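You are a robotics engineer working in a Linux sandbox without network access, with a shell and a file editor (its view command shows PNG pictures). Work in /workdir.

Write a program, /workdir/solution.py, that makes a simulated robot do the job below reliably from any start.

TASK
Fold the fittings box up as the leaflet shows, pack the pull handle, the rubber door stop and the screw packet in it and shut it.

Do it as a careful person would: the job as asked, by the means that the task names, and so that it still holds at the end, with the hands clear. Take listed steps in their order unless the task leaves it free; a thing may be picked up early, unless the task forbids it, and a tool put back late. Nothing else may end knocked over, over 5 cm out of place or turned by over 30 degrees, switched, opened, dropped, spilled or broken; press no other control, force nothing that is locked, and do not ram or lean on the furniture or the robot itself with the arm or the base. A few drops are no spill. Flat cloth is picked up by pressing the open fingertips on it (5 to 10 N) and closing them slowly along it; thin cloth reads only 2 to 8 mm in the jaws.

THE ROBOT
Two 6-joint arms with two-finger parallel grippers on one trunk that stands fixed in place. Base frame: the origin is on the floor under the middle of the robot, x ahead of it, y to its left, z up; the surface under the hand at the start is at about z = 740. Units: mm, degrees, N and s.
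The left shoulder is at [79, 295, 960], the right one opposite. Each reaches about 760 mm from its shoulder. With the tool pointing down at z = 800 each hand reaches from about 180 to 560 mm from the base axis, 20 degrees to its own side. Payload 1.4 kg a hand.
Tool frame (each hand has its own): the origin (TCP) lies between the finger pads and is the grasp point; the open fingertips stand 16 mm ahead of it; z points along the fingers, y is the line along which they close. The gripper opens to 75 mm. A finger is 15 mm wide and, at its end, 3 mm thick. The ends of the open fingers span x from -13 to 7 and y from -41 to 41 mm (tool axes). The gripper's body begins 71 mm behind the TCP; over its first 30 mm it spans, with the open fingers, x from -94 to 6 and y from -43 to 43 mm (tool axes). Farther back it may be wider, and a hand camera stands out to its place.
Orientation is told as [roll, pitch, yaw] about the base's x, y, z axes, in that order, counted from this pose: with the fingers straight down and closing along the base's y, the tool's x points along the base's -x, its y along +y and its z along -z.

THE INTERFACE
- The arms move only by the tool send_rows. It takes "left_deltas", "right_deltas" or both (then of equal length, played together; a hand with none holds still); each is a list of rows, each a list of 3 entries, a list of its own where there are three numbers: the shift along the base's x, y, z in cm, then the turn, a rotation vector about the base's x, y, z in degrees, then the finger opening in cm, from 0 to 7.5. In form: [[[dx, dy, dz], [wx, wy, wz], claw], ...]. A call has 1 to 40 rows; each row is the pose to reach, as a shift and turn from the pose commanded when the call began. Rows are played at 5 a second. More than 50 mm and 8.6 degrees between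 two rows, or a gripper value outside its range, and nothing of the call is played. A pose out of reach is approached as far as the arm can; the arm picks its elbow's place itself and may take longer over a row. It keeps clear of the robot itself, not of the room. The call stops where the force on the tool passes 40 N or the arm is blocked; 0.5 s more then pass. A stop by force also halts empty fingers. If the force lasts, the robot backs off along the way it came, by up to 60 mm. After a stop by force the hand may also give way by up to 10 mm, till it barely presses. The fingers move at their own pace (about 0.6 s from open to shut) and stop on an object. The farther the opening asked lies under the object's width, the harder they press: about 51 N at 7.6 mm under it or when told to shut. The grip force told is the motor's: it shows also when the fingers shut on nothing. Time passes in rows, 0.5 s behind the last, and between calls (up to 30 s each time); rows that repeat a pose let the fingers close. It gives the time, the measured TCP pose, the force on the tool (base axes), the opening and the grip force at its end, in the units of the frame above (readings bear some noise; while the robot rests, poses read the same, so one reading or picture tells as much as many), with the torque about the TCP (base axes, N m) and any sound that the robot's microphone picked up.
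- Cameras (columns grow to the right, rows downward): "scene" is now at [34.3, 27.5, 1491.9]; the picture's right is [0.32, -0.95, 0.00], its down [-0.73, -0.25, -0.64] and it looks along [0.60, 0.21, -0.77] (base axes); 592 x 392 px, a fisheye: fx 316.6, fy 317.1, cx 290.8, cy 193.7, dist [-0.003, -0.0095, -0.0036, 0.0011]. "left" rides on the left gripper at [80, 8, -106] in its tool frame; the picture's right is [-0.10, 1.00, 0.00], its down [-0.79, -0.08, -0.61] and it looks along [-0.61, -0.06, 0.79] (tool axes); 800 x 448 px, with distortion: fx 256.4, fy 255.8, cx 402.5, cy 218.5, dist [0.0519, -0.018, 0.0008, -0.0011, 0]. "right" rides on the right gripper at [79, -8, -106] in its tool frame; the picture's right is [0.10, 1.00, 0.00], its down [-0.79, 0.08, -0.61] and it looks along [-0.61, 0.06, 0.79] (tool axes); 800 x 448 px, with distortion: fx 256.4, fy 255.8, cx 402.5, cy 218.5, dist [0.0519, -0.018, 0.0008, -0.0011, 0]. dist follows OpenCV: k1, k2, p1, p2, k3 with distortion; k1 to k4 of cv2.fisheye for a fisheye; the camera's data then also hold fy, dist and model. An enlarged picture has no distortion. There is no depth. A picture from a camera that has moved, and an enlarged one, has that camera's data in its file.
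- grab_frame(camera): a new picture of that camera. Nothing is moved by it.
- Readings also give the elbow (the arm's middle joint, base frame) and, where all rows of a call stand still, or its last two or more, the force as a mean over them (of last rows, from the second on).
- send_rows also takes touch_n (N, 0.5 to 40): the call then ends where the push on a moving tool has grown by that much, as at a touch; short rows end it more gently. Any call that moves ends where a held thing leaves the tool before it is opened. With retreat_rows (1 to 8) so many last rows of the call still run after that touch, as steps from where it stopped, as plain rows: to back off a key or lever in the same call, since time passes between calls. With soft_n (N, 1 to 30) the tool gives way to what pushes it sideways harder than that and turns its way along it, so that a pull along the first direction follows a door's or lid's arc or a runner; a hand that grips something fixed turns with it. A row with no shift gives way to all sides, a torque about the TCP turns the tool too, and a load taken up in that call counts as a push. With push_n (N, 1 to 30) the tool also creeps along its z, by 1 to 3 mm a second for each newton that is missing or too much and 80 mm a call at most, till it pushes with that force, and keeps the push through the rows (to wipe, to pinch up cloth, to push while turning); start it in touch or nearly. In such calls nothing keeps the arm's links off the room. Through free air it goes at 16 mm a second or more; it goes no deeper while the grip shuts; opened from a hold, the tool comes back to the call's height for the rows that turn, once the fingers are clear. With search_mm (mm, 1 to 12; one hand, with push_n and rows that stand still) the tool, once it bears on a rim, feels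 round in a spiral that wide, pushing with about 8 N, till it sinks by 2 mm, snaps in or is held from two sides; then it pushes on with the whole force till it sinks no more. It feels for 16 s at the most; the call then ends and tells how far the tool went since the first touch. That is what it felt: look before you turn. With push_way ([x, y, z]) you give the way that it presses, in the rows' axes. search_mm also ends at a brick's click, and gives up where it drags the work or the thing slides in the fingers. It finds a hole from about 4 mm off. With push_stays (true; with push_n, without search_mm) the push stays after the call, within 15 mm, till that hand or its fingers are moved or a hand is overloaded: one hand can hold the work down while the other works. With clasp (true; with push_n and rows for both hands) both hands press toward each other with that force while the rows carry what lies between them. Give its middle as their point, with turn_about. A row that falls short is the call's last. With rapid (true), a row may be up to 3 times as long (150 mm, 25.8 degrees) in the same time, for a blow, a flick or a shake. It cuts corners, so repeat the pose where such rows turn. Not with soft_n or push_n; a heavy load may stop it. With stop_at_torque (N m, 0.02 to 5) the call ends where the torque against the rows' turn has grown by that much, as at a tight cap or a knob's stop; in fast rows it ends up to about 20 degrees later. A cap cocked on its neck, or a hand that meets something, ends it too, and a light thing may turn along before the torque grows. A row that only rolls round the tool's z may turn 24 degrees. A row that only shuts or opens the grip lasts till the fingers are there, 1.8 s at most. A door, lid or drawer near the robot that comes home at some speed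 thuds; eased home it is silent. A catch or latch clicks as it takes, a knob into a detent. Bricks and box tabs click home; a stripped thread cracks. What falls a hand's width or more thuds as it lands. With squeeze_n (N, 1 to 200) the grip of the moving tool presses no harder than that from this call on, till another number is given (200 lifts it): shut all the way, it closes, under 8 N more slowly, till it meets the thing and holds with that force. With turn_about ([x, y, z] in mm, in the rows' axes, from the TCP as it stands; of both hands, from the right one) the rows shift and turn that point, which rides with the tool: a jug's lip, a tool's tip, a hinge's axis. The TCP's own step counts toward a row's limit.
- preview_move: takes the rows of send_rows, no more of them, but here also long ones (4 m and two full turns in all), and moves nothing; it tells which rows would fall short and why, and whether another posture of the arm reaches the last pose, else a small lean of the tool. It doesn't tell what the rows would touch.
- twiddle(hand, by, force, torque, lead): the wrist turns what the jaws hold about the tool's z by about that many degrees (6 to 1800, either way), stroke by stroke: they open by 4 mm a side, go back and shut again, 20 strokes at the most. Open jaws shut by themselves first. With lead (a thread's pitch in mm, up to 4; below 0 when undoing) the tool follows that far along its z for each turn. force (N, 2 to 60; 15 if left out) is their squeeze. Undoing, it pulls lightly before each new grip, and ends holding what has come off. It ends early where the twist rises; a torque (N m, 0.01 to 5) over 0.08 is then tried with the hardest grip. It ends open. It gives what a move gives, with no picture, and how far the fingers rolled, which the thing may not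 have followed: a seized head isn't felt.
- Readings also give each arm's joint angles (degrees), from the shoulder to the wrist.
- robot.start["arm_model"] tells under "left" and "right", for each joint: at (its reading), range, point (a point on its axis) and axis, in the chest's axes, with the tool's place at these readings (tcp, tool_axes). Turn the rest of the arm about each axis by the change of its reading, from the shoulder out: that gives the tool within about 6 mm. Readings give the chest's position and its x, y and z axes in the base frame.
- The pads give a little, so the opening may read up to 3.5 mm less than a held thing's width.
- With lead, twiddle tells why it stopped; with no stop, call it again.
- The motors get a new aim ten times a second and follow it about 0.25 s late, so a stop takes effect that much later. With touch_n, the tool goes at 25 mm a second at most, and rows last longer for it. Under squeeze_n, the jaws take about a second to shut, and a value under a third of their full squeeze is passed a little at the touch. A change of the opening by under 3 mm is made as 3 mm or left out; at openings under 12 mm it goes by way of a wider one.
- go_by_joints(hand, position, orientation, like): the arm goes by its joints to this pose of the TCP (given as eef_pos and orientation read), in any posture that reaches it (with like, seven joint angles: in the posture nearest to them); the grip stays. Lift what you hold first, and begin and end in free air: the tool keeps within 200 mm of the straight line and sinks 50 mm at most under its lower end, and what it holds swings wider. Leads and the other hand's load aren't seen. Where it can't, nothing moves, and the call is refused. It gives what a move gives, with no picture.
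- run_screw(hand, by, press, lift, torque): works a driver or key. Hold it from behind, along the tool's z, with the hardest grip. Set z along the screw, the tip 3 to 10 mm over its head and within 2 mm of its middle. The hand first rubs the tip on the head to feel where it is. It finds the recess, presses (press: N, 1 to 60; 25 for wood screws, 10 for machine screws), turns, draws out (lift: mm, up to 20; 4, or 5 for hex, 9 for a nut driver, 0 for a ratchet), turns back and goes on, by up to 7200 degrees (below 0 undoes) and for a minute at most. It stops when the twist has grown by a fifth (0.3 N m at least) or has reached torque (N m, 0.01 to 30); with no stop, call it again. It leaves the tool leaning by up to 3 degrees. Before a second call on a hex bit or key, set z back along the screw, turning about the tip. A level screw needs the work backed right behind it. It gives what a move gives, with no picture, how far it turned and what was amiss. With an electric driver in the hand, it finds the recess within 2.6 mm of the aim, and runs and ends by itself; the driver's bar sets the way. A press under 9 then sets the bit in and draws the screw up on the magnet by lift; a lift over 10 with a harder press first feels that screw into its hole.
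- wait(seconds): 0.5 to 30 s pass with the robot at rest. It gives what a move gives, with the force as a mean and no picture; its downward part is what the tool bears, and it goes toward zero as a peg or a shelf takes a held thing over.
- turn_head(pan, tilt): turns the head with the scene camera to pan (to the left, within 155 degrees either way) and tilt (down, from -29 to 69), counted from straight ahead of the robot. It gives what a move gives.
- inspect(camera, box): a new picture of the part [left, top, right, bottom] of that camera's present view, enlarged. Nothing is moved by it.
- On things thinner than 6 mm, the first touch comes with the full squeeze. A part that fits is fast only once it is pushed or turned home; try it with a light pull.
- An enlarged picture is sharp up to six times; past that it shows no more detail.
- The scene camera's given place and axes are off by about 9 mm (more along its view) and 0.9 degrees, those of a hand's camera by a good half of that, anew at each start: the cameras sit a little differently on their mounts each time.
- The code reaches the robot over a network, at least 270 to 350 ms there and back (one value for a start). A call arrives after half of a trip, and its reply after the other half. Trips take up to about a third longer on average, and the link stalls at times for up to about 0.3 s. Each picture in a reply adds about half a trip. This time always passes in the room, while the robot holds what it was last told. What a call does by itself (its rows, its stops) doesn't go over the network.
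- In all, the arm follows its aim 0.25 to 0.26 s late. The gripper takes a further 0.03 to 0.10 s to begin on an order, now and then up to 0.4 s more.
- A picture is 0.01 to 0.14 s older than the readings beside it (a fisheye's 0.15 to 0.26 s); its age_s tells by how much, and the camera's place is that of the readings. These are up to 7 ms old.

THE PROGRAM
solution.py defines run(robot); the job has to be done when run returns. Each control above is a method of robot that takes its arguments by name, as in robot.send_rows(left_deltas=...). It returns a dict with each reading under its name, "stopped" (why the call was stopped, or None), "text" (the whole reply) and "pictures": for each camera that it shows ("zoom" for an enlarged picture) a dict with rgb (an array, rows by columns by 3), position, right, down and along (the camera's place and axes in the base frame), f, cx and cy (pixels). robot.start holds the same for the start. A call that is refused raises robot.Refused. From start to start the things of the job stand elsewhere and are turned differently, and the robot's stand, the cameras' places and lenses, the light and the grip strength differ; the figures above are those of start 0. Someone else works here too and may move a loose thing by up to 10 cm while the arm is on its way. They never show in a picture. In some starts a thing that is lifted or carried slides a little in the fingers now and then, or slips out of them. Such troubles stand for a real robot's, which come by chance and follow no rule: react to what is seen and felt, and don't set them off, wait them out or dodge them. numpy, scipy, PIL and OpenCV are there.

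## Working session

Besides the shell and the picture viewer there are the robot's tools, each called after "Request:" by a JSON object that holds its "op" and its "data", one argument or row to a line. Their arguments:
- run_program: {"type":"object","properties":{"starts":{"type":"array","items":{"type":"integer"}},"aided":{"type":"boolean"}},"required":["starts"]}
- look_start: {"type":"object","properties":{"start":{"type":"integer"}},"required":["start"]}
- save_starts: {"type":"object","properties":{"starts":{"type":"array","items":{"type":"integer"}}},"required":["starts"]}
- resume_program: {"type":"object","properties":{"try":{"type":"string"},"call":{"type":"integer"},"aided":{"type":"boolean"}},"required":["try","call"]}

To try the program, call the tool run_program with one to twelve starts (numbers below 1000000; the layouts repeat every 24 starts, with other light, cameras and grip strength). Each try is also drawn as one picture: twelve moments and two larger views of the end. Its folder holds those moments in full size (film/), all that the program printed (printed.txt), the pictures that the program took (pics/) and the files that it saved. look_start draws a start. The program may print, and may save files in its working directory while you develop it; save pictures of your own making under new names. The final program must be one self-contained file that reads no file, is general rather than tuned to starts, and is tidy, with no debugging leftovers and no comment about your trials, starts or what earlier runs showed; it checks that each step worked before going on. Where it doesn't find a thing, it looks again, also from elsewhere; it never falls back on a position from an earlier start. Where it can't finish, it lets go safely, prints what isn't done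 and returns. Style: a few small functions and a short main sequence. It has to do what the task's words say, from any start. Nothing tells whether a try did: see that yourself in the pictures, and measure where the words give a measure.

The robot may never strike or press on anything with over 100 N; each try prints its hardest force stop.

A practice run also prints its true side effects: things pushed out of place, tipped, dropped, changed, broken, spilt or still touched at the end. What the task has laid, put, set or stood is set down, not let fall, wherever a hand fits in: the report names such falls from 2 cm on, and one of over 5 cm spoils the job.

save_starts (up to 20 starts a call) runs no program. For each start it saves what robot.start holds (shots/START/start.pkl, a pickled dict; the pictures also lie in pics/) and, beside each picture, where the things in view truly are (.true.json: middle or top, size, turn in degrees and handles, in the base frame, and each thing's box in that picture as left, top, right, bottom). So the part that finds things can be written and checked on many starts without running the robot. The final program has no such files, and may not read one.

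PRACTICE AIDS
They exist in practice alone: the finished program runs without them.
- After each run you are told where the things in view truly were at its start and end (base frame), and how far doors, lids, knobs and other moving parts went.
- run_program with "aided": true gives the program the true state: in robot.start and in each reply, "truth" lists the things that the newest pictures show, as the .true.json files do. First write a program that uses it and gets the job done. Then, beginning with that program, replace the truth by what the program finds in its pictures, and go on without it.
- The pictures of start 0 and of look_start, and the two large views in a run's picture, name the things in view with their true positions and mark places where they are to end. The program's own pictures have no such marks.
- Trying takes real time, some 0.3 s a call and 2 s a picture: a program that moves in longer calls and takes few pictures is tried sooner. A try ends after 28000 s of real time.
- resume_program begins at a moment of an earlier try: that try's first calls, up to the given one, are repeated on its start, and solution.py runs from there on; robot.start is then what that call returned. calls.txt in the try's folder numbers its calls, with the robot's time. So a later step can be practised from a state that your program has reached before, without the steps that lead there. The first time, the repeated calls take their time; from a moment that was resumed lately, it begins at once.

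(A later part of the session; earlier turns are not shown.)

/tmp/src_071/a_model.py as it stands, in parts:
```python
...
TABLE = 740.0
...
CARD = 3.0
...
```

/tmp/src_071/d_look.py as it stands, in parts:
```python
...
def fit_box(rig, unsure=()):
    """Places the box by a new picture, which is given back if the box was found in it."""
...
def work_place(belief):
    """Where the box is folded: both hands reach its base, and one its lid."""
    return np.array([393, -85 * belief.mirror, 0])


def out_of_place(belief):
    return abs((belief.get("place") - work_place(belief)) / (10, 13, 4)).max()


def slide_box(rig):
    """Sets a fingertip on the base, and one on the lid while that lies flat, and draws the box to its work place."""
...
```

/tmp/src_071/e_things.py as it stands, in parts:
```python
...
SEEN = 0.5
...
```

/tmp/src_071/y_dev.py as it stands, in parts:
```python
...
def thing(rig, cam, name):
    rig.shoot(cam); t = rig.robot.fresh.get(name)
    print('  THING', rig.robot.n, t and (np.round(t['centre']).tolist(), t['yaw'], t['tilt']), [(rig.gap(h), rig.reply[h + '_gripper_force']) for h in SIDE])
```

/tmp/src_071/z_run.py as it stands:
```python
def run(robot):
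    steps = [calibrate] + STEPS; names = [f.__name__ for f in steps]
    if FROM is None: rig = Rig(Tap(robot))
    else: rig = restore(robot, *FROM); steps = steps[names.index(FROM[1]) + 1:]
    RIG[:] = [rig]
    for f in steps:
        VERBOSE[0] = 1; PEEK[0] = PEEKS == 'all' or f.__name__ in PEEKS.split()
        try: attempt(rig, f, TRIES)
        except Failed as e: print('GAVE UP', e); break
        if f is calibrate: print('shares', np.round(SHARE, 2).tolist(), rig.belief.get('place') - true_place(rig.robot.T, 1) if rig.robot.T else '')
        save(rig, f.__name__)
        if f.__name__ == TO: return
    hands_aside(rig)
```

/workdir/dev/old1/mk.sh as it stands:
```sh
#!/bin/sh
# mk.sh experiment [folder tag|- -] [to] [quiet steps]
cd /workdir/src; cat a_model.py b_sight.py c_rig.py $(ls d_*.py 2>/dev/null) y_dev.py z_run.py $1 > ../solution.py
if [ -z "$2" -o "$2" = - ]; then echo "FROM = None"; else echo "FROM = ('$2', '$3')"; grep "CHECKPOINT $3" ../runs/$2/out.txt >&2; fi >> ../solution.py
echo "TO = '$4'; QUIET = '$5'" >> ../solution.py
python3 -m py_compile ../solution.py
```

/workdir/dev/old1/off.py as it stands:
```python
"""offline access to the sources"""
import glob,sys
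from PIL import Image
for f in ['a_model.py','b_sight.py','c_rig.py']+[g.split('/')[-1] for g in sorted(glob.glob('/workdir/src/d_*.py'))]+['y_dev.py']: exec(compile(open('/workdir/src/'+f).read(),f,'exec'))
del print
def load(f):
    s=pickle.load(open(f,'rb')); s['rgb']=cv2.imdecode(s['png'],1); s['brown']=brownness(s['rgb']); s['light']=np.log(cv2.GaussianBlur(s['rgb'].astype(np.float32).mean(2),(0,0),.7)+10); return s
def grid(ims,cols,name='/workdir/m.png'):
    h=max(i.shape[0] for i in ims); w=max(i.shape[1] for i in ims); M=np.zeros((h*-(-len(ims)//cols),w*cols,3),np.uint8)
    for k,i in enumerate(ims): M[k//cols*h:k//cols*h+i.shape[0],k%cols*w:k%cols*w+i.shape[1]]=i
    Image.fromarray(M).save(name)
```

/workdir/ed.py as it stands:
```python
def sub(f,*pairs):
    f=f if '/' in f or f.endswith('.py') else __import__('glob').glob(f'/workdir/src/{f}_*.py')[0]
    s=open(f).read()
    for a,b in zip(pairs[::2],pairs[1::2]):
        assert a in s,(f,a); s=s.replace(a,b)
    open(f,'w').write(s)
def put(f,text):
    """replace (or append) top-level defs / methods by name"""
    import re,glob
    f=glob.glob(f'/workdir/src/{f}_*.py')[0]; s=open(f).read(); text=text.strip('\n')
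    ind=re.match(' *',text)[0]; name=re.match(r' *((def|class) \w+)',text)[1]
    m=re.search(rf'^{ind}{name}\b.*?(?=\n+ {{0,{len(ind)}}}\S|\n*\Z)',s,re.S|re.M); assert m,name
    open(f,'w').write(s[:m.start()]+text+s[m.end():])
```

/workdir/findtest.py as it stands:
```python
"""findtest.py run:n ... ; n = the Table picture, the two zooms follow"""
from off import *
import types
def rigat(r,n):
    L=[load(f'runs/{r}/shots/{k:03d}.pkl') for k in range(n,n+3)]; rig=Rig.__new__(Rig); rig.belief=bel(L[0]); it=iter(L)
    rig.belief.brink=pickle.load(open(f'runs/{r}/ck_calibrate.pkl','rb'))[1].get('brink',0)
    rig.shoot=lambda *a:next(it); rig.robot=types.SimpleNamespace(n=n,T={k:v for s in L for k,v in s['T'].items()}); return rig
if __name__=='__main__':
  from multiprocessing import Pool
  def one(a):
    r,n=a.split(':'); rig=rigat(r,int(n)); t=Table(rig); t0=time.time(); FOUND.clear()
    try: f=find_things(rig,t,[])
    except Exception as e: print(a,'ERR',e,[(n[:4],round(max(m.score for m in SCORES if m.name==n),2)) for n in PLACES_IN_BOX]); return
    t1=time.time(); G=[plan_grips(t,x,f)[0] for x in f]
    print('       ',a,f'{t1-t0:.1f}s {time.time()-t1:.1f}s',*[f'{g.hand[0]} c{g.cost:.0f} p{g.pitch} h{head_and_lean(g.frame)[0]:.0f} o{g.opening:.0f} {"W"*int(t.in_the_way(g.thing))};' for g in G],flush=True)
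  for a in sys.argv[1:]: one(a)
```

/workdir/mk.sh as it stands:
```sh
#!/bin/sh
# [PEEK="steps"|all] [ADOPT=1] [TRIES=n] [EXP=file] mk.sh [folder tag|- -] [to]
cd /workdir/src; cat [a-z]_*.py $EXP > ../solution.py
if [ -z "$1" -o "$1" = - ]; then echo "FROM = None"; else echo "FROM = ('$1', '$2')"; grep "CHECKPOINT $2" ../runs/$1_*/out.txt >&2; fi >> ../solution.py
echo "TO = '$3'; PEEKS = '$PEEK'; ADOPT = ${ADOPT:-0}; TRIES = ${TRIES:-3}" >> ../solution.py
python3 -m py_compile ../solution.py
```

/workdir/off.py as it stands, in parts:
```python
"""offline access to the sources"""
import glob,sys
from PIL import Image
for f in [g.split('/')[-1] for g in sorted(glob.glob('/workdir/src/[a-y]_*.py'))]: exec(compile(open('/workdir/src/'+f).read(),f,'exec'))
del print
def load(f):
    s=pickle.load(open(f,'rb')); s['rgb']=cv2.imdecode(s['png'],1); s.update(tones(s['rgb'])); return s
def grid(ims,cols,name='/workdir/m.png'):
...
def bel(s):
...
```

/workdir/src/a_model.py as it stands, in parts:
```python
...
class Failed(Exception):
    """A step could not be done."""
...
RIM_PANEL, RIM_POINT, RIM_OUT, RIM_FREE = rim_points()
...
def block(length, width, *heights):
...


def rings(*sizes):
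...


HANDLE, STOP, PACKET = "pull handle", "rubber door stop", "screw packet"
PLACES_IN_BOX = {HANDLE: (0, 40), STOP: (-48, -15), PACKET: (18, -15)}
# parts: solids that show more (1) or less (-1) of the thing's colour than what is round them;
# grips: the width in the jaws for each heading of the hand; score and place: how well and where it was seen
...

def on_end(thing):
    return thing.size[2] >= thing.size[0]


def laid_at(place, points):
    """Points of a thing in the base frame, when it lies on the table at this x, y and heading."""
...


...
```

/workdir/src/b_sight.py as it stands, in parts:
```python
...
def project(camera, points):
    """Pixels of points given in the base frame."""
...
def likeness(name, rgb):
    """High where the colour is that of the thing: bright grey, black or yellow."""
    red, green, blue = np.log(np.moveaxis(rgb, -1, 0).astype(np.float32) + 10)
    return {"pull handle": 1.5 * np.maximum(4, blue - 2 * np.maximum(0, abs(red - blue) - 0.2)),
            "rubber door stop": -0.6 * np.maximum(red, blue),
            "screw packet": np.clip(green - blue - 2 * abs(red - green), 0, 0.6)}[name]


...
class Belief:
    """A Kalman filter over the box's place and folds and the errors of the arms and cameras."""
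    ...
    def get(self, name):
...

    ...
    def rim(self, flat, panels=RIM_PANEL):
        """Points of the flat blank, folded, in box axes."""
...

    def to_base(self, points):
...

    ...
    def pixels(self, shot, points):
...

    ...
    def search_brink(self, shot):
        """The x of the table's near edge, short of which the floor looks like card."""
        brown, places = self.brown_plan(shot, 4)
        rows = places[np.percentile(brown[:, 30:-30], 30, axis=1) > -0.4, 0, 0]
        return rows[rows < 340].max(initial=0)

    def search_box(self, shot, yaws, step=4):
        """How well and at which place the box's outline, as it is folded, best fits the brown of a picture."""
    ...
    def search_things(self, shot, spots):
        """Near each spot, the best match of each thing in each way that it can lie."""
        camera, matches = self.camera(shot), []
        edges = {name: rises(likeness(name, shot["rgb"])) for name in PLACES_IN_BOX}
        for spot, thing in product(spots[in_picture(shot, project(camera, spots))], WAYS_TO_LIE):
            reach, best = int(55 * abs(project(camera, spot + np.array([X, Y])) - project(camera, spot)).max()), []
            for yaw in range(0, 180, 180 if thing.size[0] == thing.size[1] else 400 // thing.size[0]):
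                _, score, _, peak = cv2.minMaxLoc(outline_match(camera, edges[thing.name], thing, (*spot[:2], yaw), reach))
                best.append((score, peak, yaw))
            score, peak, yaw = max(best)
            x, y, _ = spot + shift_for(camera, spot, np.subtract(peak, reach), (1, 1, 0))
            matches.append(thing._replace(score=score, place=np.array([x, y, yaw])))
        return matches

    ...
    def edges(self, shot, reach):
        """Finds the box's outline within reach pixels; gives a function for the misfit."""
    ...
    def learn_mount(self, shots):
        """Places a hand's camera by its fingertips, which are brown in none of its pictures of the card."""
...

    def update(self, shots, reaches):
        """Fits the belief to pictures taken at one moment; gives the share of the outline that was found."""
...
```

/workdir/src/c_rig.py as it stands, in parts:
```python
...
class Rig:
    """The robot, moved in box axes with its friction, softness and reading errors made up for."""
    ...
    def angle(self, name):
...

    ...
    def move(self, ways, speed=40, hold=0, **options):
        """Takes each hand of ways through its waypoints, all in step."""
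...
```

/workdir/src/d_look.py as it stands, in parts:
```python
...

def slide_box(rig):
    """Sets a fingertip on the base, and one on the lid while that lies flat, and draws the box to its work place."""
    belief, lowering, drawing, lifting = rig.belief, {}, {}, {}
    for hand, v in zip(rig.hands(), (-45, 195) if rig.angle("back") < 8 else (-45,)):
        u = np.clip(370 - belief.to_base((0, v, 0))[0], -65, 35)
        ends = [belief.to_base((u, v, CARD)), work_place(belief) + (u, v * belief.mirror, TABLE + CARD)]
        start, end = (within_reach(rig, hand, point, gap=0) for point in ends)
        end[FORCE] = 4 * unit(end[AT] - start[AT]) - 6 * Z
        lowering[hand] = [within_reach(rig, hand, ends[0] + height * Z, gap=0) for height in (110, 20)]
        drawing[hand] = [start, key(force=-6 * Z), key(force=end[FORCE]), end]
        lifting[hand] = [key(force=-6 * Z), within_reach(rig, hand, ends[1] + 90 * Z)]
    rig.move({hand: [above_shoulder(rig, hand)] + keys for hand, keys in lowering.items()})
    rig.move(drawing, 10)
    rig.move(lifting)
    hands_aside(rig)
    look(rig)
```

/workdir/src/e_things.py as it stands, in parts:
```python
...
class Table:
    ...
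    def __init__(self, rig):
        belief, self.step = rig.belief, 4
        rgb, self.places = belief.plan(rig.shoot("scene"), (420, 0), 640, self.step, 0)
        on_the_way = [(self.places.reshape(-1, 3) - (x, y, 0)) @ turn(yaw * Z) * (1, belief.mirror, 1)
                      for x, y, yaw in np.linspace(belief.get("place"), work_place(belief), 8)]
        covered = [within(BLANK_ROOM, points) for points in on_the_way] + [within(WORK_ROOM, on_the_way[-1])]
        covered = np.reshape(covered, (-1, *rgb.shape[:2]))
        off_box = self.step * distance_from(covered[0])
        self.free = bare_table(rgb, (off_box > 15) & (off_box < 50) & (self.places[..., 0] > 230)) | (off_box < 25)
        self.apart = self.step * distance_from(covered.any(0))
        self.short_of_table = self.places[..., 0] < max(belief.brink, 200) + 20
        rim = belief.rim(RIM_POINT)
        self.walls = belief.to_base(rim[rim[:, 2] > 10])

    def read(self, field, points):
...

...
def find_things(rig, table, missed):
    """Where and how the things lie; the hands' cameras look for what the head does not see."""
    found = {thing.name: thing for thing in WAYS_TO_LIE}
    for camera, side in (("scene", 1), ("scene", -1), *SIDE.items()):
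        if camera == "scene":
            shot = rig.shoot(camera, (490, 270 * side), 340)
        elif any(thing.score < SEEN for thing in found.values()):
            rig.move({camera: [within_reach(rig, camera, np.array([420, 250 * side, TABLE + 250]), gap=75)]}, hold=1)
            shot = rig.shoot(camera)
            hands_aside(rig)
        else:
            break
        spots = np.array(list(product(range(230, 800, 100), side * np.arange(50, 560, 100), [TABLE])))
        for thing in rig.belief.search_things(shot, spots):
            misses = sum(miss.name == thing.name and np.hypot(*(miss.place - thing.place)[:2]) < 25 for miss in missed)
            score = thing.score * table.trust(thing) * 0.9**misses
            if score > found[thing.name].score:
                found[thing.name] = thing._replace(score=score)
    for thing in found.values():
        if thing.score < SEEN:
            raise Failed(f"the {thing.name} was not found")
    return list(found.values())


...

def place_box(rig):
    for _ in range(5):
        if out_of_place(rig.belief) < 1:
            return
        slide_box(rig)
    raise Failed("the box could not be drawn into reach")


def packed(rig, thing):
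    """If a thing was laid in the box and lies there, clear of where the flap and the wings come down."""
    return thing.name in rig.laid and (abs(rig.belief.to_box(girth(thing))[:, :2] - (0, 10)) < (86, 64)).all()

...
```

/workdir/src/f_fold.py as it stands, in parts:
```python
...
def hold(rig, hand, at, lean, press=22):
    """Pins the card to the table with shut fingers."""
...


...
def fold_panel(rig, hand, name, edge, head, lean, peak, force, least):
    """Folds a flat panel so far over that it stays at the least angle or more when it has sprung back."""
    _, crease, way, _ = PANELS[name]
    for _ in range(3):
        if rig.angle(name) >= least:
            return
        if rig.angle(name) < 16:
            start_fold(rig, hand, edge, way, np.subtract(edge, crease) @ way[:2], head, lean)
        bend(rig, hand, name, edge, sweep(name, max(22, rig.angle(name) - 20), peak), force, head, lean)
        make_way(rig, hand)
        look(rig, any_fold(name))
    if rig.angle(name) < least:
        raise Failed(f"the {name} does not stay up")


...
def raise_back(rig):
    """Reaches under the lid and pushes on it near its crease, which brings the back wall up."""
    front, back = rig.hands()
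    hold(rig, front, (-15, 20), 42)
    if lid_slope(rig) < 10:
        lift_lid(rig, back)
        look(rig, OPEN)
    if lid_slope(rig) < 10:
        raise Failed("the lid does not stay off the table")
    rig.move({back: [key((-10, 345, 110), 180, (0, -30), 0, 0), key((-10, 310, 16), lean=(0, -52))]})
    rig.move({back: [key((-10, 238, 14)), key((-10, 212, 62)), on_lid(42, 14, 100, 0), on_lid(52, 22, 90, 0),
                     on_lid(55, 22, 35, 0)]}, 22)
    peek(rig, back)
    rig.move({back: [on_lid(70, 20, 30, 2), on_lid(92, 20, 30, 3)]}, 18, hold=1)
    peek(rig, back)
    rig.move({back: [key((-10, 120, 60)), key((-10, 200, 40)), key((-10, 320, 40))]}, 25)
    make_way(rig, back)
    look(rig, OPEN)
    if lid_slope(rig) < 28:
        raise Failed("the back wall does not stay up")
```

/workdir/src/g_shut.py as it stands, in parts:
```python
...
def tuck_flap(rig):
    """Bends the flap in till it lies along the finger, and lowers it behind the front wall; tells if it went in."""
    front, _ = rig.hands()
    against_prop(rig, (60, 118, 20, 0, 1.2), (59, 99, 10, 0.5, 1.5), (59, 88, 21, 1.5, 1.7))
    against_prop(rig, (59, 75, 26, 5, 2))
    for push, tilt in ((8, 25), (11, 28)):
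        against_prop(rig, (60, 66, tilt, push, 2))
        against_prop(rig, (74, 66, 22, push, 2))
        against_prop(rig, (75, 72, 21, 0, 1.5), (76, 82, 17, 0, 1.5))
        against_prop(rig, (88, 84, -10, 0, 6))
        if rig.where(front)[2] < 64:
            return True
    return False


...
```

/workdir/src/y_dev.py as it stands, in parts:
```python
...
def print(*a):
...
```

```bash
cd /workdir && python3 - <<'E'
from ed import *
put('b','''
def outline_match(camera, edges, thing, place, reach, power=1):
    """How well the picture's edges match a thing's outline, for each shift by up to reach pixels.

    With a power under 1, short sides and missing sides weigh more."""
    size, matches, weights = (2 * reach + 1,) * 2, [], []
    for corners, sign in thing.parts:
        hull = cv2.convexHull(np.float32(project(camera, laid_at(place, corners))))[:, 0]
        for start, side in zip(hull, np.roll(hull, -1, 0) - hull):
            way = round(np.degrees(np.arctan2(sign * side[0], -sign * side[1])) / 15) % 24
            steps = max(1, int(np.hypot(*side)**0.5))
            spots = [(start + side * (k + 0.5) / steps).tolist() for k in range(steps)]
            matches.append(sum(cv2.getRectSubPix(edges[way], size, spot) for spot in spots)**power)
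            weights.append(steps**power)
    return thing.odds * (sum(matches) / sum(weights))**(1 / power)
''')
sub('b','''                _, score, _, peak = cv2.minMaxLoc(outline_match(camera, edges[thing.name], thing, (*spot[:2], yaw), reach))
''','''                match = outline_match(camera, edges[thing.name], thing, (*spot[:2], yaw), reach, 0.5 if thing.name == HANDLE else 1)
                _, score, _, peak = cv2.minMaxLoc(match)
''')
s=open('src/a_model.py').read(); a=s.index('# parts: solids'); b=s.index('def on_end')
s=s[:a]+'''ANY_WAY = dict.fromkeys(range(0, 180, 15), 38)
# odds: what a match counts; grips: the width in the jaws for each heading of the hand; parts: solids that show
# more (1) or less (-1) of the thing's colour than what is round them; score and place: how well and where it was seen
Thing = namedtuple("Thing", "name odds size grips parts score place", defaults=(0, None))
WAYS_TO_LIE = [
    Thing(HANDLE, 1, (112, 16, 21), {0: 16}, [(block(112, 16, 21), 1)]),
    *(Thing(HANDLE, 1.15, (112, 21, 16), {0: 12},
            [(block(112, 6, 13, 16), 1)] + [(block(16, 21, 16) + (end, side, 0), 1) for end in (48, -48)]) for side in (8, -8)),
    Thing(STOP, 1, (38, 38, 20), ANY_WAY, [(rings((19, 0), (19, 13), (13, 20)), 1), (rings((5.5, 21)), -1)]),
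    Thing(STOP, 0.92, (38, 38, 20), ANY_WAY, [(rings((13, 0), (19, 7), (19, 20)), 1)]),
    Thing(STOP, 0.9, (38, 20, 38), {90: 38}, [(rings((19, -8), (19, 8))[:, (0, 2, 1)] + 19 * Z, 1)]),
    Thing(PACKET, 1, (60, 40, 20), {0: 40, 90: 60}, [(block(60, 40, 0, 20), 1)]),
    Thing(PACKET, 0.9, (60, 20, 40), {0: 20}, [(block(60, 20, 0, 40), 1)]),
    Thing(PACKET, 0.9, (40, 20, 60), {90: 40}, [(block(40, 20, 0, 60), 1)]),
]


'''+s[b:]
open('src/a_model.py','w').write(s)
sub('e','''        if thing.score < SEEN:
            rig.move({hand: [hover''','''        if thing.score < 0.8 * SEEN:
            rig.move({hand: [hover''')
E
(python3 findtest.py $(cut -d' ' -f1-8 /tmp/ft) > /tmp/o1 & python3 findtest.py $(cut -d' ' -f9- /tmp/ft) > /tmp/o2; wait; cat /tmp/o1 /tmp/o2 | grep found | sed -E 's/\[[^]]*\] //g' | tr -s ' '); python3 v.py 3 300 071_start18:44:n:100,260,340,500 071_start9:44:n:140,160,380,400 071_start10:288:n:280,100,520,340
echo; sed -n '/CHECKPOINT clear_table/,/CHECKPOINT place_box/p' runs/071_start19/out.txt | grep -E "f=[-0-9]+ [-0-9]+ -6|saw" | cut -c1-110
```

```text
 found 62 pull 0.88/0.44 e8 rubb 0.90/0.45 e9 scre1 0.81/0.22 e8 t90
 found 64 pull1 0.76/0.51 e9 t90 rubb1 0.84/0.45 e5 t180 scre2 0.77/0.22 e7 t90
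 found 62 pull 0.93/0.50 e13 rubb1 0.83/0.47 e7 t180 scre 0.91/0.31 e6 t180
 found 60 pull1 0.78/0.49 e5 t90 rubb1 0.83/0.47 e6 t180 scre1 0.80/0.13 e5 t90
 found 62 pull 0.90/0.44 e14 rubb2 0.76/0.46 e15 t90 scre 0.89/0.15 e13 t180
 found 301 pull 0.89/0.50 e9 rubb 0.91/0.51 e9 scre2 0.78/0.16 e9 t90
 found 27 pull 0.66/0.46 e8 rubb 0.87/0.36 e8 scre 0.69/0.16 e10
 found 27 pull 0.82/0.41 e11 rubb 0.88/0.62 e13 scre 0.86/0.26 e6
 found 42 pull 0.82/0.42 e11 rubb 0.88/0.37 e13 scre 0.63/0.29 e6
 found 27 pull 0.81/0.40 e13 rubb 0.83/0.35 e8 scre 0.90/0.32 e8
 found 42 pull 0.80/0.43 e13 rubb 0.83/0.37 e8 scre 0.56/0.32 e13
 found 394 pull 0.86/0.51 e13 rubb 0.77/0.50 e12 scre 0.89/0.19 e14
 found 328 pull 0.95/0.40 e7 rubb 0.89/0.53 e6 scre 0.88/0.08 e7
 found 308 pull 0.85/0.55 e4 rubb 0.90/0.66 e6 scre 0.89/0.13 e6
 found 27 pull 0.85/0.38 e8 rubb 0.90/0.50 e7 scre 0.90/0.13 e6

61 r at=145 24 3 o=195 0 0 d=7 4 2 f=3 2 -6 F=7 4 -9 g=0
61 l at=82 256 3 o=195 0 0 d=8 9 -1 f=2 3 -6 F=6 0 -5 g=0
   T 64 x=364 y=-98 yaw=-12 | saw  fit 1.00 err [ 0.1 10.8  3.1]
66 r at=48 -36 3 o=189 0 0 d=2 -1 2 f=4 1 -6 F=9 2 -8 g=0
66 l at=-26 196 3 o=189 0 0 d=-7 5 1 f=-4 2 -6 F=-5 3 -4 g=0
   T 69 x=371 yaw=-9 | saw  fit 1.00 err [-0.5 11.5  2.3]
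71 r at=32 -41 3 o=187 0 0 d=-1 -3 2 f=4 1 -6 F=8 2 -8 g=0
71 l at=-24 194 3 o=187 0 0 d=-2 -1 -1 f=-2 -4 -6 F=-4 -3 -11 g=0
   T 74 x=374 | saw  fit 1.00 err [ 0.5 11.7  3.2]
76 r at=23 -42 3 o=186 0 0 d=1 -2 2 f=4 1 -6 F=8 1 -9 g=0
76 l at=-26 195 3 o=186 0 0 d=-7 2 1 f=-4 -1 -6 F=-6 0 -4 g=0
   T 79 x=378 yaw=-7 | saw  fit 1.00 err [ 0.2 12.   2.4]
81 r at=14 -43 3 o=185 0 0 d=0 -2 2 f=4 0 -6 F=8 2 -8 g=0
81 l at=-25 195 3 o=185 0 0 d=-5 -1 0 f=-4 -1 -6 F=-6 0 -8 g=0
   T 84 x=380 | saw  fit 1.00 err [-0.3 11.9  2.8]
86 r at=10 -43 3 o=184 0 0 d=0 -2 2 f=4 0 -6 F=8 1 -8 g=0
86 l at=-25 195 3 o=184 0 0 d=-5 2 0 f=-4 -1 -6 F=-5 0 -6 g=0
   T 89  | saw  fit 1.00 err [ 0.2 12.   3.2]
91 r at=7 -44 3 o=184 0 0 d=0 -2 2 f=4 0 -6 F=9 1 -8 g=0
91 l at=-25 195 3 o=184 0 0 d=-4 2 1 f=-4 -1 -6 F=-7 1 -5 g=0
   T 94 x=383 | saw  fit 1.00 err [ 0.4 11.9  2.9]
```

View /workdir/m.png

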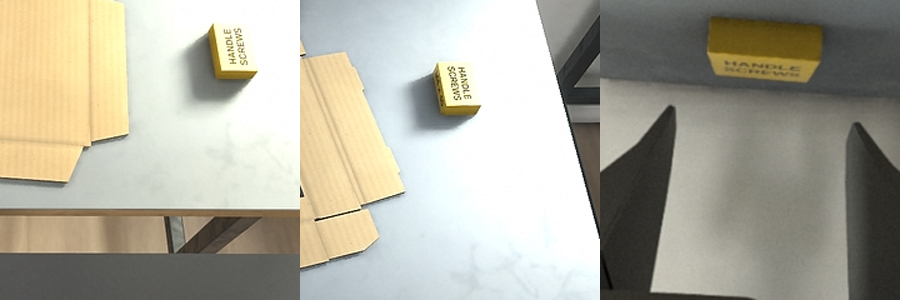

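```bash
cd /workdir && python3 - <<'E'
from ed import *
sub('b','''"screw packet": np.clip(green - blue - 2 * abs(red - green), 0, 0.6)}''','''PACKET: 0.7 * np.tanh(np.maximum(0, green - blue - 2 * abs(red - green)) / 0.3)}''','{"pull handle": 1.5','{HANDLE: 1.5','"rubber door stop": -0.6','STOP: -0.6')
sub('d','''def slide_box(rig):
    """Sets a fingertip on the base, and one on the lid while that lies flat, and draws the box to its work place."""''','''def slide_box(rig, goal):
    """Sets a fingertip on the base, and one on the lid while that lies flat, and draws the box to a place."""''',
'work_place(belief) + (u, v * belief.mirror, TABLE + CARD)]','laid_at(goal, np.array([u, v * belief.mirror, CARD]))]')
put('e','''
def place_box(rig):
    """Draws the box to its work place, aiming past it by what the box lagged behind the fingers before."""
    for lag in (0, 0.7, 0.7, 1, 1, None):
        if out_of_place(rig.belief) < 1:
            return
        if lag is None:
            raise Failed("the box could not be drawn into reach")
        goal = work_place(rig.belief)
        slide_box(rig, goal + lag * np.clip(goal - rig.belief.get("place"), (-20, -20, -5), (20, 20, 5)))
''')
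put('e','''
def place_box(rig):
    """Draws the box to its work place, aiming past it by what the box lagged behind the fingers before."""
    goal = work_place(rig.belief)
    for lag in (0, 0.7, 0.7, 1, 1):
        if out_of_place(rig.belief) > 1:
            slide_box(rig, goal + lag * np.clip(goal - rig.belief.get("place"), (-20, -20, -5), (20, 20, 5)))
    if out_of_place(rig.belief) > 1:
        raise Failed("the box could not be drawn into reach")
''')
E
python3 findtest.py 071_start18:42 071_start9:42 071_start2:301 074_start13:60 | grep found| sed -E 's/\[[^]]*\] //g'; cat seg.sh; ./seg.sh 071_start19 250 331 | cut -c1-130; ./seg.sh 071_start2 178 186 | cut -c1-130
```

```text
   found 42 pull 0.80/0.43 e13 rubb 0.83/0.37 e8 scre 0.68/0.42 e13
   found 42 pull 0.82/0.42 e11 rubb 0.88/0.37 e13 scre 0.76/0.40 e6
   found 301 pull 0.89/0.50 e9 rubb 0.91/0.51 e9 scre2 0.81/0.24 e9 t90
   found 60 pull1 0.78/0.49 e5 t90 rubb1 0.83/0.47 e6 t180 scre1 0.80/0.26 e5 t90
#!/bin/sh
# seg.sh run from to
awk -v a=$2 -v b=$3 '{n=($1=="T"||$1=="NOTE"||$1=="CLIP"||$1=="CLOSE")?$2:$1} n+0>=a&&n+0<=b' /workdir/runs/$1/out.txt | sed -E 's/ err \[.*//; s/ f=0 0 0//' | cut -c1-130; echo
250 l at=-112 228 87 o=90 0 -20 d=0 1 1 F=-1 0 2 g=70
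251 l at=0 335 115 o=90 0 0 d=0 1 0 F=5 -2 1 g=70
   T 252 nw=88 | saw nw=86 fit 0.95
253 r at=0 -205 115 o=180 0 0 d=0 -1 1 F=-3 -2 1 g=0
254 r at=-15 -12 13 o=180 0 32 d=-4 0 -1 F=0 1 -2 g=0
255 r at=-15 -12 3 o=180 0 32 d=-1 -2 -1 f=0 0 -22 F=6 -1 -29 g=0
   T 256  | saw  fit 0.98
257 l at=-15 262 13 o=180 0 -2 d=-3 -1 1 F=-1 -1 -2 g=58
258 l at=-15 262 3 o=180 0 -2 d=-6 -4 -5 f=0 -4 -23 F=4 -1 -22 g=48
259 l at=-15 266 3 o=180 0 24 d=-4 1 -4 f=0 -2 -18 F=4 -5 -18 g=37
260 l at=-15 266 3 o=180 0 47 d=-4 0 -2 f=0 0 -14 F=3 -3 -14 g=34
261 l at=-15 262 48 o=180 0 0 d=-2 1 0 F=-4 2 2 g=57
262 l at=-15 317 5 o=180 0 -2 d=-3 -1 0 F=0 0 -2 g=70
263 l at=-15 269 31 o=180 0 0 d=-2 13 2 f=0 -3 0 F=5 -7 -1 g=70
264 l at=-15 269 31 o=180 0 0 d=-2 -10 2 f=0 -6 0 F=4 -6 -1 g=70
265 l at=-15 303 79 o=180 0 0 d=0 4 0 F=-1 0 3 g=70
266 l at=0 335 115 o=180 0 0 d=-1 0 0 F=0 0 2 g=70
   T 267 flap=55 | saw flap=54 fit 0.98
268 r at=0 -205 115 o=180 0 0 d=0 0 0 F=0 0 3 g=0
269 r at=-15 20 13 o=180 0 42 d=-4 0 6 F=0 2 -7 g=0
270 r at=-15 20 3 o=180 0 42 d=-6 -7 2 f=0 0 -22 F=4 -2 -39 g=0
   T 271 top=94 inner=85 x=387 | saw  fit 0.98
NOTE 272 ['stopped in row 10 (right hand): the force on the tool passed its limit at 41 N (the readings are from after the stop); 
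NOTE 273 ['stopped in row 3 (right hand): the force on the tool passed its limit at 44 N (the readings are from after the stop); t
273 l at=-30 282 21 o=183 11 -36 d=-4 33 40 F=-1 -1 0 g=40
275 l at=-34 315 61 o=184 10 -33 d=-2 -1 -2 F=-1 0 0 g=0
276 l at=-30 180 181 o=179 10 16 d=0 0 1 F=5 -5 2 g=0
277 l at=-30 257 103 o=181 10 -12 d=0 1 -1 F=0 0 -1 g=0
278 l at=-30 257 103 o=181 10 -12 d=1 -1 0 F=-4 0 0 g=40
279 l at=-30 347 133 o=181 10 -12 d=-3 -1 -1 F=3 1 0 g=40
   T 280 flap=52 | saw back=0 lid=0 fit 0.97
282 r at=0 -205 115 o=178 0 0 d=1 -4 0 F=0 0 2 g=0
283 l at=-183 552 250 o=185 0 0 d=-1 3 0 F=3 4 3 g=40
283 r at=-106 -385 250 o=185 0 0 d=0 0 0 F=3 -3 2 g=0
   T 284  | saw  fit 0.97
285 r at=-13 -45 23 o=185 0 0 d=-2 2 0 F=0 1 -2 g=0
285 l at=-33 195 23 o=185 0 0 d=-4 -4 1 F=0 0 -1 g=0
286 r at=-4 -36 3 o=185 0 0 d=2 3 2 f=3 3 -6 F=6 5 -8 g=0
286 l at=-44 202 3 o=185 0 0 d=-9 8 1 f=-3 2 -6 F=-6 3 -3 g=0
287 r at=-4 -36 93 o=185 0 0 d=1 -1 0 F=1 0 3 g=0
287 l at=-44 202 93 o=185 0 0 d=0 -2 0 F=1 0 3 g=0
288 l at=-183 551 250 o=185 0 0 d=-3 4 1 F=2 2 2 g=0
288 r at=-105 -385 250 o=185 0 0 d=0 0 -1 F=3 -3 3 g=0
   T 289 x=393 y=-99 yaw=-4 | saw  fit 0.97
290 r at=-15 20 13 o=180 0 42 d=-4 0 5 F=1 3 -7 g=0
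291 r at=-15 20 3 o=180 0 42 d=-6 -8 1 f=0 0 -22 F=4 -2 -40 g=0
   T 292  | saw  fit 0.99
293 l at=-30 282 21 o=183 11 -36 d=-1 -1 -1 F=-1 -1 -2 g=40
294 l at=-30 282 21 o=183 11 -36 d=0 1 0 F=-2 0 1 g=7
NOTE 295 ['stopped in row 9 (right hand): the force on the tool passed its limit at 42 N (the readings are from after the stop); t
297 l at=-30 180 181 o=179 10 16 d=2 74 -70 F=0 -1 0 g=2
298 l at=-30 257 103 o=181 10 -12 d=-1 1 -1 F=-1 2 0 g=2
299 l at=-30 257 103 o=181 10 -12 d=0 0 0 F=-2 0 2 g=40
300 l at=-30 347 133 o=181 10 -12 d=-5 0 -1 F=1 0 -1 g=40
   T 301 back=11 x=391 | saw back=15(11) lid=-6 fit 0.94
302 l at=-10 310 16 o=180 0 -52 d=0 0 0 F=4 2 -2 g=0
303 l at=-10 117 75 o=180 0 -52 d=-2 3 -2 F=1 -2 -2 g=0
304 l at=-10 68 80 o=180 0 -52 d=-1 2 -2 f=0 -3 -1 F=4 -5 -4 g=0
305 l at=-10 320 40 o=180 0 -52 d=0 1 -1 F=4 2 -1 g=0
306 l at=0 335 115 o=180 0 0 d=-1 0 -1 F=4 -1 0 g=0
309 r at=0 -205 115 o=181 0 0 d=-9 4 3 F=-2 0 -1 g=0
310 l at=-167 618 250 o=182 0 0 d=-2 3 0 F=3 3 4 g=0
310 r at=-128 -321 250 o=182 0 0 d=0 -2 0 F=2 -2 3 g=0
   T 311 flap=55 x=389 y=-168 | saw  fit 0.95
312 r at=-20 -45 23 o=182 0 0 d=-2 2 0 F=0 0 -2 g=0
313 r at=-19 24 3 o=182 0 0 d=2 1 2 f=0 4 -6 F=4 6 -8 g=0
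314 r at=-19 24 93 o=182 0 0 d=1 -1 1 F=0 0 3 g=0
315 r at=-128 -321 250 o=182 0 0 d=0 0 -1 F=3 -4 2 g=0
   T 316 x=397 y=-114 | saw  fit 0.94
317 r at=-25 -45 23 o=182 0 0 d=-2 3 -1 F=0 1 -2 g=0
318 r at=-28 -31 3 o=182 0 0 d=-1 1 2 f=-1 4 -6 F=2 5 -7 g=0
319 r at=-28 -31 93 o=182 0 0 d=4 -1 -1 F=-1 -1 2 g=0
320 r at=-131 -375 250 o=182 0 0 d=0 1 0 F=3 -3 2 g=0
   T 321 y=-102 | saw  fit 0.97
322 r at=-15 20 13 o=180 0 42 d=-4 1 4 F=0 1 -6 g=0
323 r at=-15 20 3 o=180 0 42 d=-7 -5 2 f=0 0 -22 F=3 -4 -38 g=0
   T 324 back=13 lid=3 | saw  fit 1.00
325 l at=-10 310 16 o=180 0 -52 d=-1 0 0 F=5 2 -3 g=0
326 l at=-10 117 75 o=180 0 -52 d=0 6 -3 F=0 -3 -3 g=0
327 l at=-10 68 80 o=180 0 -52 d=-1 2 -3 f=0 -3 -1 F=4 -6 -2 g=0
328 l at=-10 320 40 o=180 0 -52 d=0 1 -1 F=5 3 -2 g=0
329 l at=0 335 115 o=180 0 0 d=-2 1 -2 F=5 -1 0 g=0
   T 330 back=37 | saw back=36 lid=6 fit 1.00
331 r at=0 -205 115 o=180 0 0 d=0 0 1 F=4 -1 0 g=0

178 r at=0 335 115 o=180 0 0 d=1 1 3 F=1 1 2 g=0
179 l at=-15 136 13 o=180 0 25 d=0 2 -2 F=0 0 -2 g=0
180 l at=-15 136 3 o=180 0 25 d=-3 -2 -2 f=0 0 -22 F=2 1 -26 g=0
   T 181  | saw  fit 0.93
182 r at=90 228 13 o=90 -2 -20 d=-6 0 4 F=0 0 -3 g=56
NOTE 183 ['stopped in row 6 (right hand): the force on the tool passed its limit at 40 N (the readings are from after the stop); t
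184 r at=90 228 3 o=90 -2 -20 d=-12 1 2 F=0 0 -2 g=56
185 r at=94 228 3 o=86 23 -21 d=-25 3 -11 f=-2 0 -18 F=-1 1 -13 g=0
```

```bash
cd /workdir && cat > forces.py <<'E'
import sys,glob,re,collections
D=collections.defaultdict(list)
for r in sys.argv[1:]:
  for f in sorted(glob.glob(f'/workdir/runs/{r}_*/out.txt')):
    for l in open(f):
        m=re.match(r'\d+ . at=(.*) o=(.*) d=(.*) f=(.*) F=(.*) g=',l)
        if m:
            F=sum(float(x)**2 for x in m[5].split())**.5
            if F>22 or float(m[4].split()[2])<-11: D[m[1].strip()+'|'+m[2].split()[2]+'|'+m[4].split()[2]].append(round(F))
for k,v in D.items():
    if max(v)>24: print(k,*v)
E
python3 forces.py 069 071; ./seg.sh 071_start2 185 200;  ./seg.sh 071_start10 174 208 | grep -E "T |f="
```

```text
-15 55 3|-38|-22 25 27 25 26 26 25 23 27 27 25
94 -50 3|20|-23 24 25 27 27 27 29 27 26 24 25 25 28 27 28 25 26 27
-94 -50 3|5|-23 27 27 28 26 25 26 28 29 27 27
-20 55 3|-42|-22 26 26 26 26 24 24 22 26 26 27
-25 -121 3|2|-23 25 26 27 27 25 24 29 30 25 25
-25 -121 3|1|-23 25
-15 136 3|25|-22 24 27 27 23 25 27 29 26 24 27
90 228 3|-20|-23 27 26 27 27 25 26 25 25 27 26 24 26 26 27
-90 228 3|-20|-23 26 28 26 25 23 25 27 26 26 26 26
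-15 -12 3|32|-22 22 27 27 23 24 30 27 26 26
-15 262 3|-2|-23 24 24 25 25 23 22 24 27 26
-15 20 3|42|-22 25 30 30 25 28 39 40 38 30 29 29
35 -45 23|0|0 25
185 r at=94 228 3 o=86 23 -21 d=-25 3 -11 f=-2 0 -18 F=-1 1 -13 g=0
187 r at=90 228 48 o=90 0 -20 d=1 0 0 F=6 -3 0 g=56
188 r at=90 228 13 o=90 -1 -20 d=-3 1 0 F=0 1 -3 g=55
189 r at=90 228 3 o=90 -1 -20 d=-13 3 -8 f=-4 0 -23 F=-2 1 -26 g=53
190 r at=94 228 3 o=86 23 -21 d=-4 2 -4 f=-2 0 -18 F=-7 2 -5 g=39
191 r at=94 228 3 o=81 45 -22 d=-5 3 -10 f=0 0 -14 F=-5 1 -10 g=28
192 r at=90 228 48 o=90 0 -20 d=1 0 -1 F=7 -1 0 g=56
193 r at=145 228 5 o=90 -2 -20 d=-6 2 1 F=1 0 -2 g=70
194 r at=70 228 12 o=90 0 -20 d=-9 2 -8 f=-2 0 -7 F=-4 0 -7 g=70
195 r at=112 228 87 o=90 0 -20 d=1 0 0 F=1 0 2 g=70
196 r at=0 335 115 o=90 0 0 d=-1 -1 -1 F=-4 2 0 g=70
   T 197 fw=92 | saw fw=92 fit 0.91
198 r at=-90 228 13 o=90 2 -20 d=-1 -1 -1 F=0 1 -3 g=55
199 r at=-90 228 3 o=90 2 -20 d=0 3 -3 f=4 0 -23 F=3 0 -26 g=44
200 r at=-94 228 3 o=94 -23 -21 d=-1 3 -3 f=2 0 -18 F=5 0 -17 g=37

175 l at=-15 136 3 o=180 0 25 d=-6 -4 -7 f=0 0 -22 F=3 1 -23 g=0
   T 176  | saw  fit 0.90
178 r at=90 228 3 o=90 -2 -20 d=-5 2 -5 f=-4 0 -23 F=-1 0 -25 g=44
179 r at=94 228 3 o=86 23 -21 d=-6 2 -5 f=-2 0 -18 F=-6 0 -6 g=26
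180 r at=94 228 3 o=81 45 -22 d=-7 9 -9 f=0 0 -14 F=0 -1 -16 g=28
183 r at=70 228 12 o=90 0 -20 d=-44 11 -9 f=-2 0 -7 F=-1 1 -9 g=69
   T 186 fw=10 | saw fw=20(10) fit 0.81
188 r at=70 228 12 o=90 0 -20 d=-43 11 -9 f=-2 0 -7 F=-3 -1 -7 g=69
   T 191  | saw fw=18(10) fit 0.81
193 r at=70 228 12 o=90 0 -20 d=-43 11 -9 f=-2 0 -7 F=-3 -1 -9 g=69
   T 196  | saw fw=18(10) fit 0.82
   T 199  | saw  fit 0.96
201 l at=-15 136 3 o=180 0 25 d=-7 -5 -7 f=0 0 -22 F=4 2 -25 g=0
   T 202  | saw  fit 0.90
204 r at=70 228 12 o=90 0 -20 d=-11 3 -4 f=-2 0 -7 F=-2 0 -3 g=70
   T 207 fw=90 | saw fw=92 fit 0.83
```

```bash
cd /workdir && python3 - <<'E'
from ed import *
sub('f','if rig.angle(name) < 16:','if rig.angle(name) < 32:','hold(rig, front, (-15, 20), 42)','hold(rig, front, (-15, 20), 42, 16)')
E
./seg.sh 071_start3 311 394 | grep -E "T |l at" | cut -c1-100 | sed -E 's/ o=[^d]*d=/ d=/; s/ g=.*//; s/ at=/ /' | tr -s ' ' | tr '\n' ';'; for s in 10:330 18:295 19:396; do echo; echo; ./seg.sh 071_start${s%:*} ${s#*:} 500 | grep -E "T " | tr -s ' ' | tr '\n' ';'; done
```

```text
311 l 0 -60 63 d=-1 1 1 F=0 1 -2;312 l 0 -60 52 d=-3 -1 -1 f=0 0 -12 F=4 -1 -15; T 313 back=32 | saw fit 0.95; T 316 back=90 lid=59 ;317 l -10 -22 143 d=2 1 1 F=4 2 0;318 l -10 -28 114 d=0 -5 -4 f=0 -1 -1 F=0 0 -1; T 321 ;322 l -10 2 98 d=0 -4 -1 f=0 0 -2 F=-5 -4 -1; T 323 flap=57 ;324 l -10 14 91 d=-1 -1 -3 f=0 3 -4 F=-5 1 -1; T 325 back=87 lid=64 flap=88 ;326 l -10 21 86 d=-1 3 -7 f=0 6 -6 F=5 8 -3; T 327 back=85 lid=68 flap=111 ;328 l -10 14 71 d=-2 5 -3 f=0 7 -4 F=-4 3 0; T 329 lid=78 ;330 l -10 -2 73 d=0 -2 0 f=0 0 -1 F=1 -1 1; T 331 back=90 lid=74 flap=74 ;332 l -10 -7 56 d=0 -2 0 f=0 0 -6 F=4 2 -7; T 333 lid=85 flap=42 ;334 l -10 -8 52 d=1 -1 2 f=0 0 -10 F=4 5 -12; T 335 flap=29 ; T 337 lid=87 flap=26 ;340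 l 0 -205 115 d=0 0 1 F=4 -1 1; T 342 | saw back=48 lid=51 flap=48 fit 0.86;343 l -126 -374 250 d=-2 -4 1 F=3 -3 3; T 344 | saw fit 0.94;345 l -24 -45 23 d=-4 5 0 F=0 1 -2;346 l -27 -28 3 d=-3 3 -3 f=-1 4 -6 F=5 7 -6;347 l -27 -28 93 d=3 0 0 F=0 0 3;348 l -126 -374 250 d=-2 -3 0 F=3 -3 3; T 349 y=99 | saw fit 0.94;350 l -24 -45 23 d=-3 3 1 F=-1 0 -2;351 l -26 -33 3 d=-3 0 -3 f=-1 4 -6 F=3 6 -6;352 l -26 -33 93 d=2 -1 1 F=1 0 3;353 l -125 -379 250 d=-2 -4 0 F=3 -2 2; T 354 y=91 | saw fit 0.94;355 l 0 -60 63 d=0 2 1 F=0 0 -2;356 l 0 -60 52 d=-3 -1 -1 f=0 0 -12 F=-2 -1 -16; T 357 back=48 lid=50 | saw fit 0.93; T 360 top=87 inner=92 back=84 lid=67 flap=42 y=96 ;361 l -10 -22 143 d=2 0 -1 F=4 1 0;362 l -10 -28 114 d=0 -6 -4 f=0 -1 -1 F=0 -1 -2; T 365 ;366 l -10 2 98 d=0 -4 -3 f=0 0 -2 F=-4 -2 -1; T 367 flap=54 ;368 l -10 14 91 d=-1 -2 -4 f=0 3 -4 F=-3 -1 -1; T 369 flap=86 y=94 ;370 l -10 21 86 d=0 1 -7 f=0 6 -6 F=6 11 -2; T 371 lid=70 flap=111 ;372 l -10 14 71 d=-1 4 -3 f=0 7 -4 F=-5 2 -1; T 373 back=86 lid=79 ;374 l -10 -2 73 d=2 0 -1 f=0 0 -1 F=0 -2 3; T 375 flap=89 ;376 l -10 -7 56 d=4 2 15 f=0 0 -6 F=3 3 -14; T 377 ;378 l -10 21 86 d=5 -5 -12 f=0 9 -7 F=-6 4 -2; T 379 flap=100 ;380 l -10 14 71 d=3 0 -7 f=0 10 -5 F=-5 5 0; T 381 lid=85 nw=89 y=92 ;382 l -10 -2 73 d=0 -5 -4 f=0 0 -1 F=0 0 2; T 383 flap=92 ;384 l -10 -7 56 d=0 -1 -7 f=0 0 -6 F=5 3 -4; T 385 lid=93 flap=86 ;386 l -10 -8 52 d=0 0 -6 f=0 0 -10 F=4 3 -8; T 387 back=88 lid=95 flap=85 ; T 389 ;392 l 0 -205 115 d=-1 0 -1 F=2 0 2; T 394 | saw back=85 lid=95 flap=88(85) fit 0.92;

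 T 334 back=34 | saw fit 0.91; T 337 back=90 lid=57 ; T 342 lid=60 ; T 344 flap=56 ; T 346 back=88 lid=65 flap=80 ; T 348 back=86 lid=69 flap=109 ; T 350 lid=80 ; T 352 flap=92 ; T 354 back=88 lid=94 flap=86 ; T 356 flap=85 ; T 358 ; T 363 | saw back=85 lid=95 flap=88(85) fit 0.90;

 T 298 back=34 | saw fit 0.98; T 301 back=90 lid=55 fbe=90 nbe=90 ; T 306 lid=60 x=414 ; T 308 flap=52 ; T 310 back=85 lid=70 flap=78 ; T 312 flap=105 ; T 314 lid=81 flap=107 ; T 316 flap=92 ; T 318 back=88 lid=94 flap=86 ; T 320 ; T 322 ; T 327 | saw back=85 lid=97 flap=86 fit 0.87;

 T 399 back=34 y=-105 | saw fit 0.97; T 402 back=90 lid=57 fbe=90 nbe=90 ; T 407 lid=62 ; T 409 flap=58 y=-107 ; T 411 back=86 lid=70 flap=82 ; T 413 lid=73 flap=106 ; T 415 lid=82 ; T 417 flap=92 ; T 419 back=88 lid=95 flap=85 ; T 421 ; T 423 ; T 428 fw=91 | saw back=85 lid=99(95) flap=84 fit 0.92;
```

```bash
cd /workdir && python3 - <<'E'
from ed import *
sub('g','(74, 66, 22, push, 2)','(77, 66, 20, push, 2.5)','(75, 72, 21, 0, 1.5), (76, 82, 17, 0, 1.5)','(78, 72, 19, 0, 2), (79, 82, 15, 0, 2)')
E
cat > cal.py <<'E'
"""cal.py run : redo the calibration offline and draw it"""
from off import *
r=sys.argv[1]; S=[load(f) for f in sorted(glob.glob(f'runs/{r}/shots/*.pkl')) if int(f[-7:-4])<=25]
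ov=S[0]; sc,pl,m=max((*Belief((0,0,0),m).search_box(ov,range(-90,90,5)),m) for m in (1,-1))
rig=Rig.__new__(Rig); B=rig.belief=Belief(pl,m,Belief((0,0,0),1).search_brink(ov)); rig.shoot=lambda *a:S[1]; fit_box(rig)
print(sc,B.brink,B.get('place'),SHARE); H=[s for s in S if s['name']!='scene']; looks=list(zip(H[::2],H[1::2]))
for sh in zip(*looks): B.learn_mount(sh)
def draw(s):
    im=s['rgb'].copy(); P=B.rim(RIM_POINT)
    for p,x in zip(B.pixels(s,P),B.to_base(P)[:,0]): cv2.circle(im,tuple(np.int32(p*16)),22,(0,255,0) if x>B.brink+15 else (255,0,0),-1,cv2.LINE_AA,4)
    return cv2.resize(im,(400,224),interpolation=cv2.INTER_AREA)
ims=[]
for k,sh in enumerate(looks[::-1]): print(round(B.update(list(sh),(40,24,12,6,3) if k<2 else (16,8,4,3)),2),[s['sought'] for s in sh]); ims+=[draw(s) for s in sh]
grid([draw(ov)]+[ims[int(k)] for k in sys.argv[2:]],3)
E
python3 cal.py 074_start11 4 5 6 10 11
```

```text
0.53289115 0.0 [298.   29.1  13.4] [np.float64(0.6470588235294118), np.float64(0.6470588235294118), np.float64(0.6470588235294118), np.float64(0.6470588235294118)]
0.81 [np.int64(157), np.int64(164)]
0.98 [np.int64(84), np.int64(71)]
0.45 [np.int64(134), np.int64(166)]
0.76 [np.int64(142), np.int64(89)]
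0.94 [np.int64(121), np.int64(130)]
0.7 [np.int64(123), np.int64(143)]
```

View /workdir/m.png

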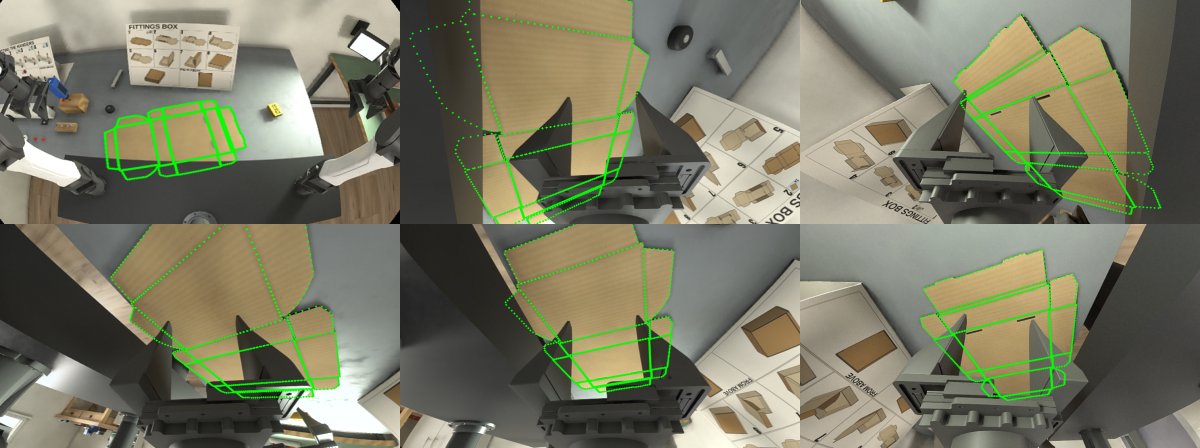

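```bash
cd /workdir && python3 - <<'E'
from ed import *
sub('b','''"""The x of the table's near edge, short of which the floor looks like card."""''','''"""The x where the table comes into view; short of it lies the robot's base, or floor that looks like card."""''','rows[rows < 340].max(initial=0)','rows[rows < 340].max(initial=185)')
sub('e','max(belief.brink, 200) + 20','belief.brink + 30')
E
python3 cal.py 074_start11 | tr '\n' ' ' | sed 's/np.[a-z0-9]*//g'; ADOPT=0 PEEK="fold_front shut" TRIES=3 ./mk.sh - -
```

```text
0.53289115 185.0 [296.9  28.5  13.3] [(1.0), (1.0), (1.0)] 0.97 [(87), (91)] 0.98 [(68), (57)] 0.74 [(71), (74)] 0.85 [(77), (58)] 0.93 [(103), (98)] 0.73 [(81), (103)] 
```

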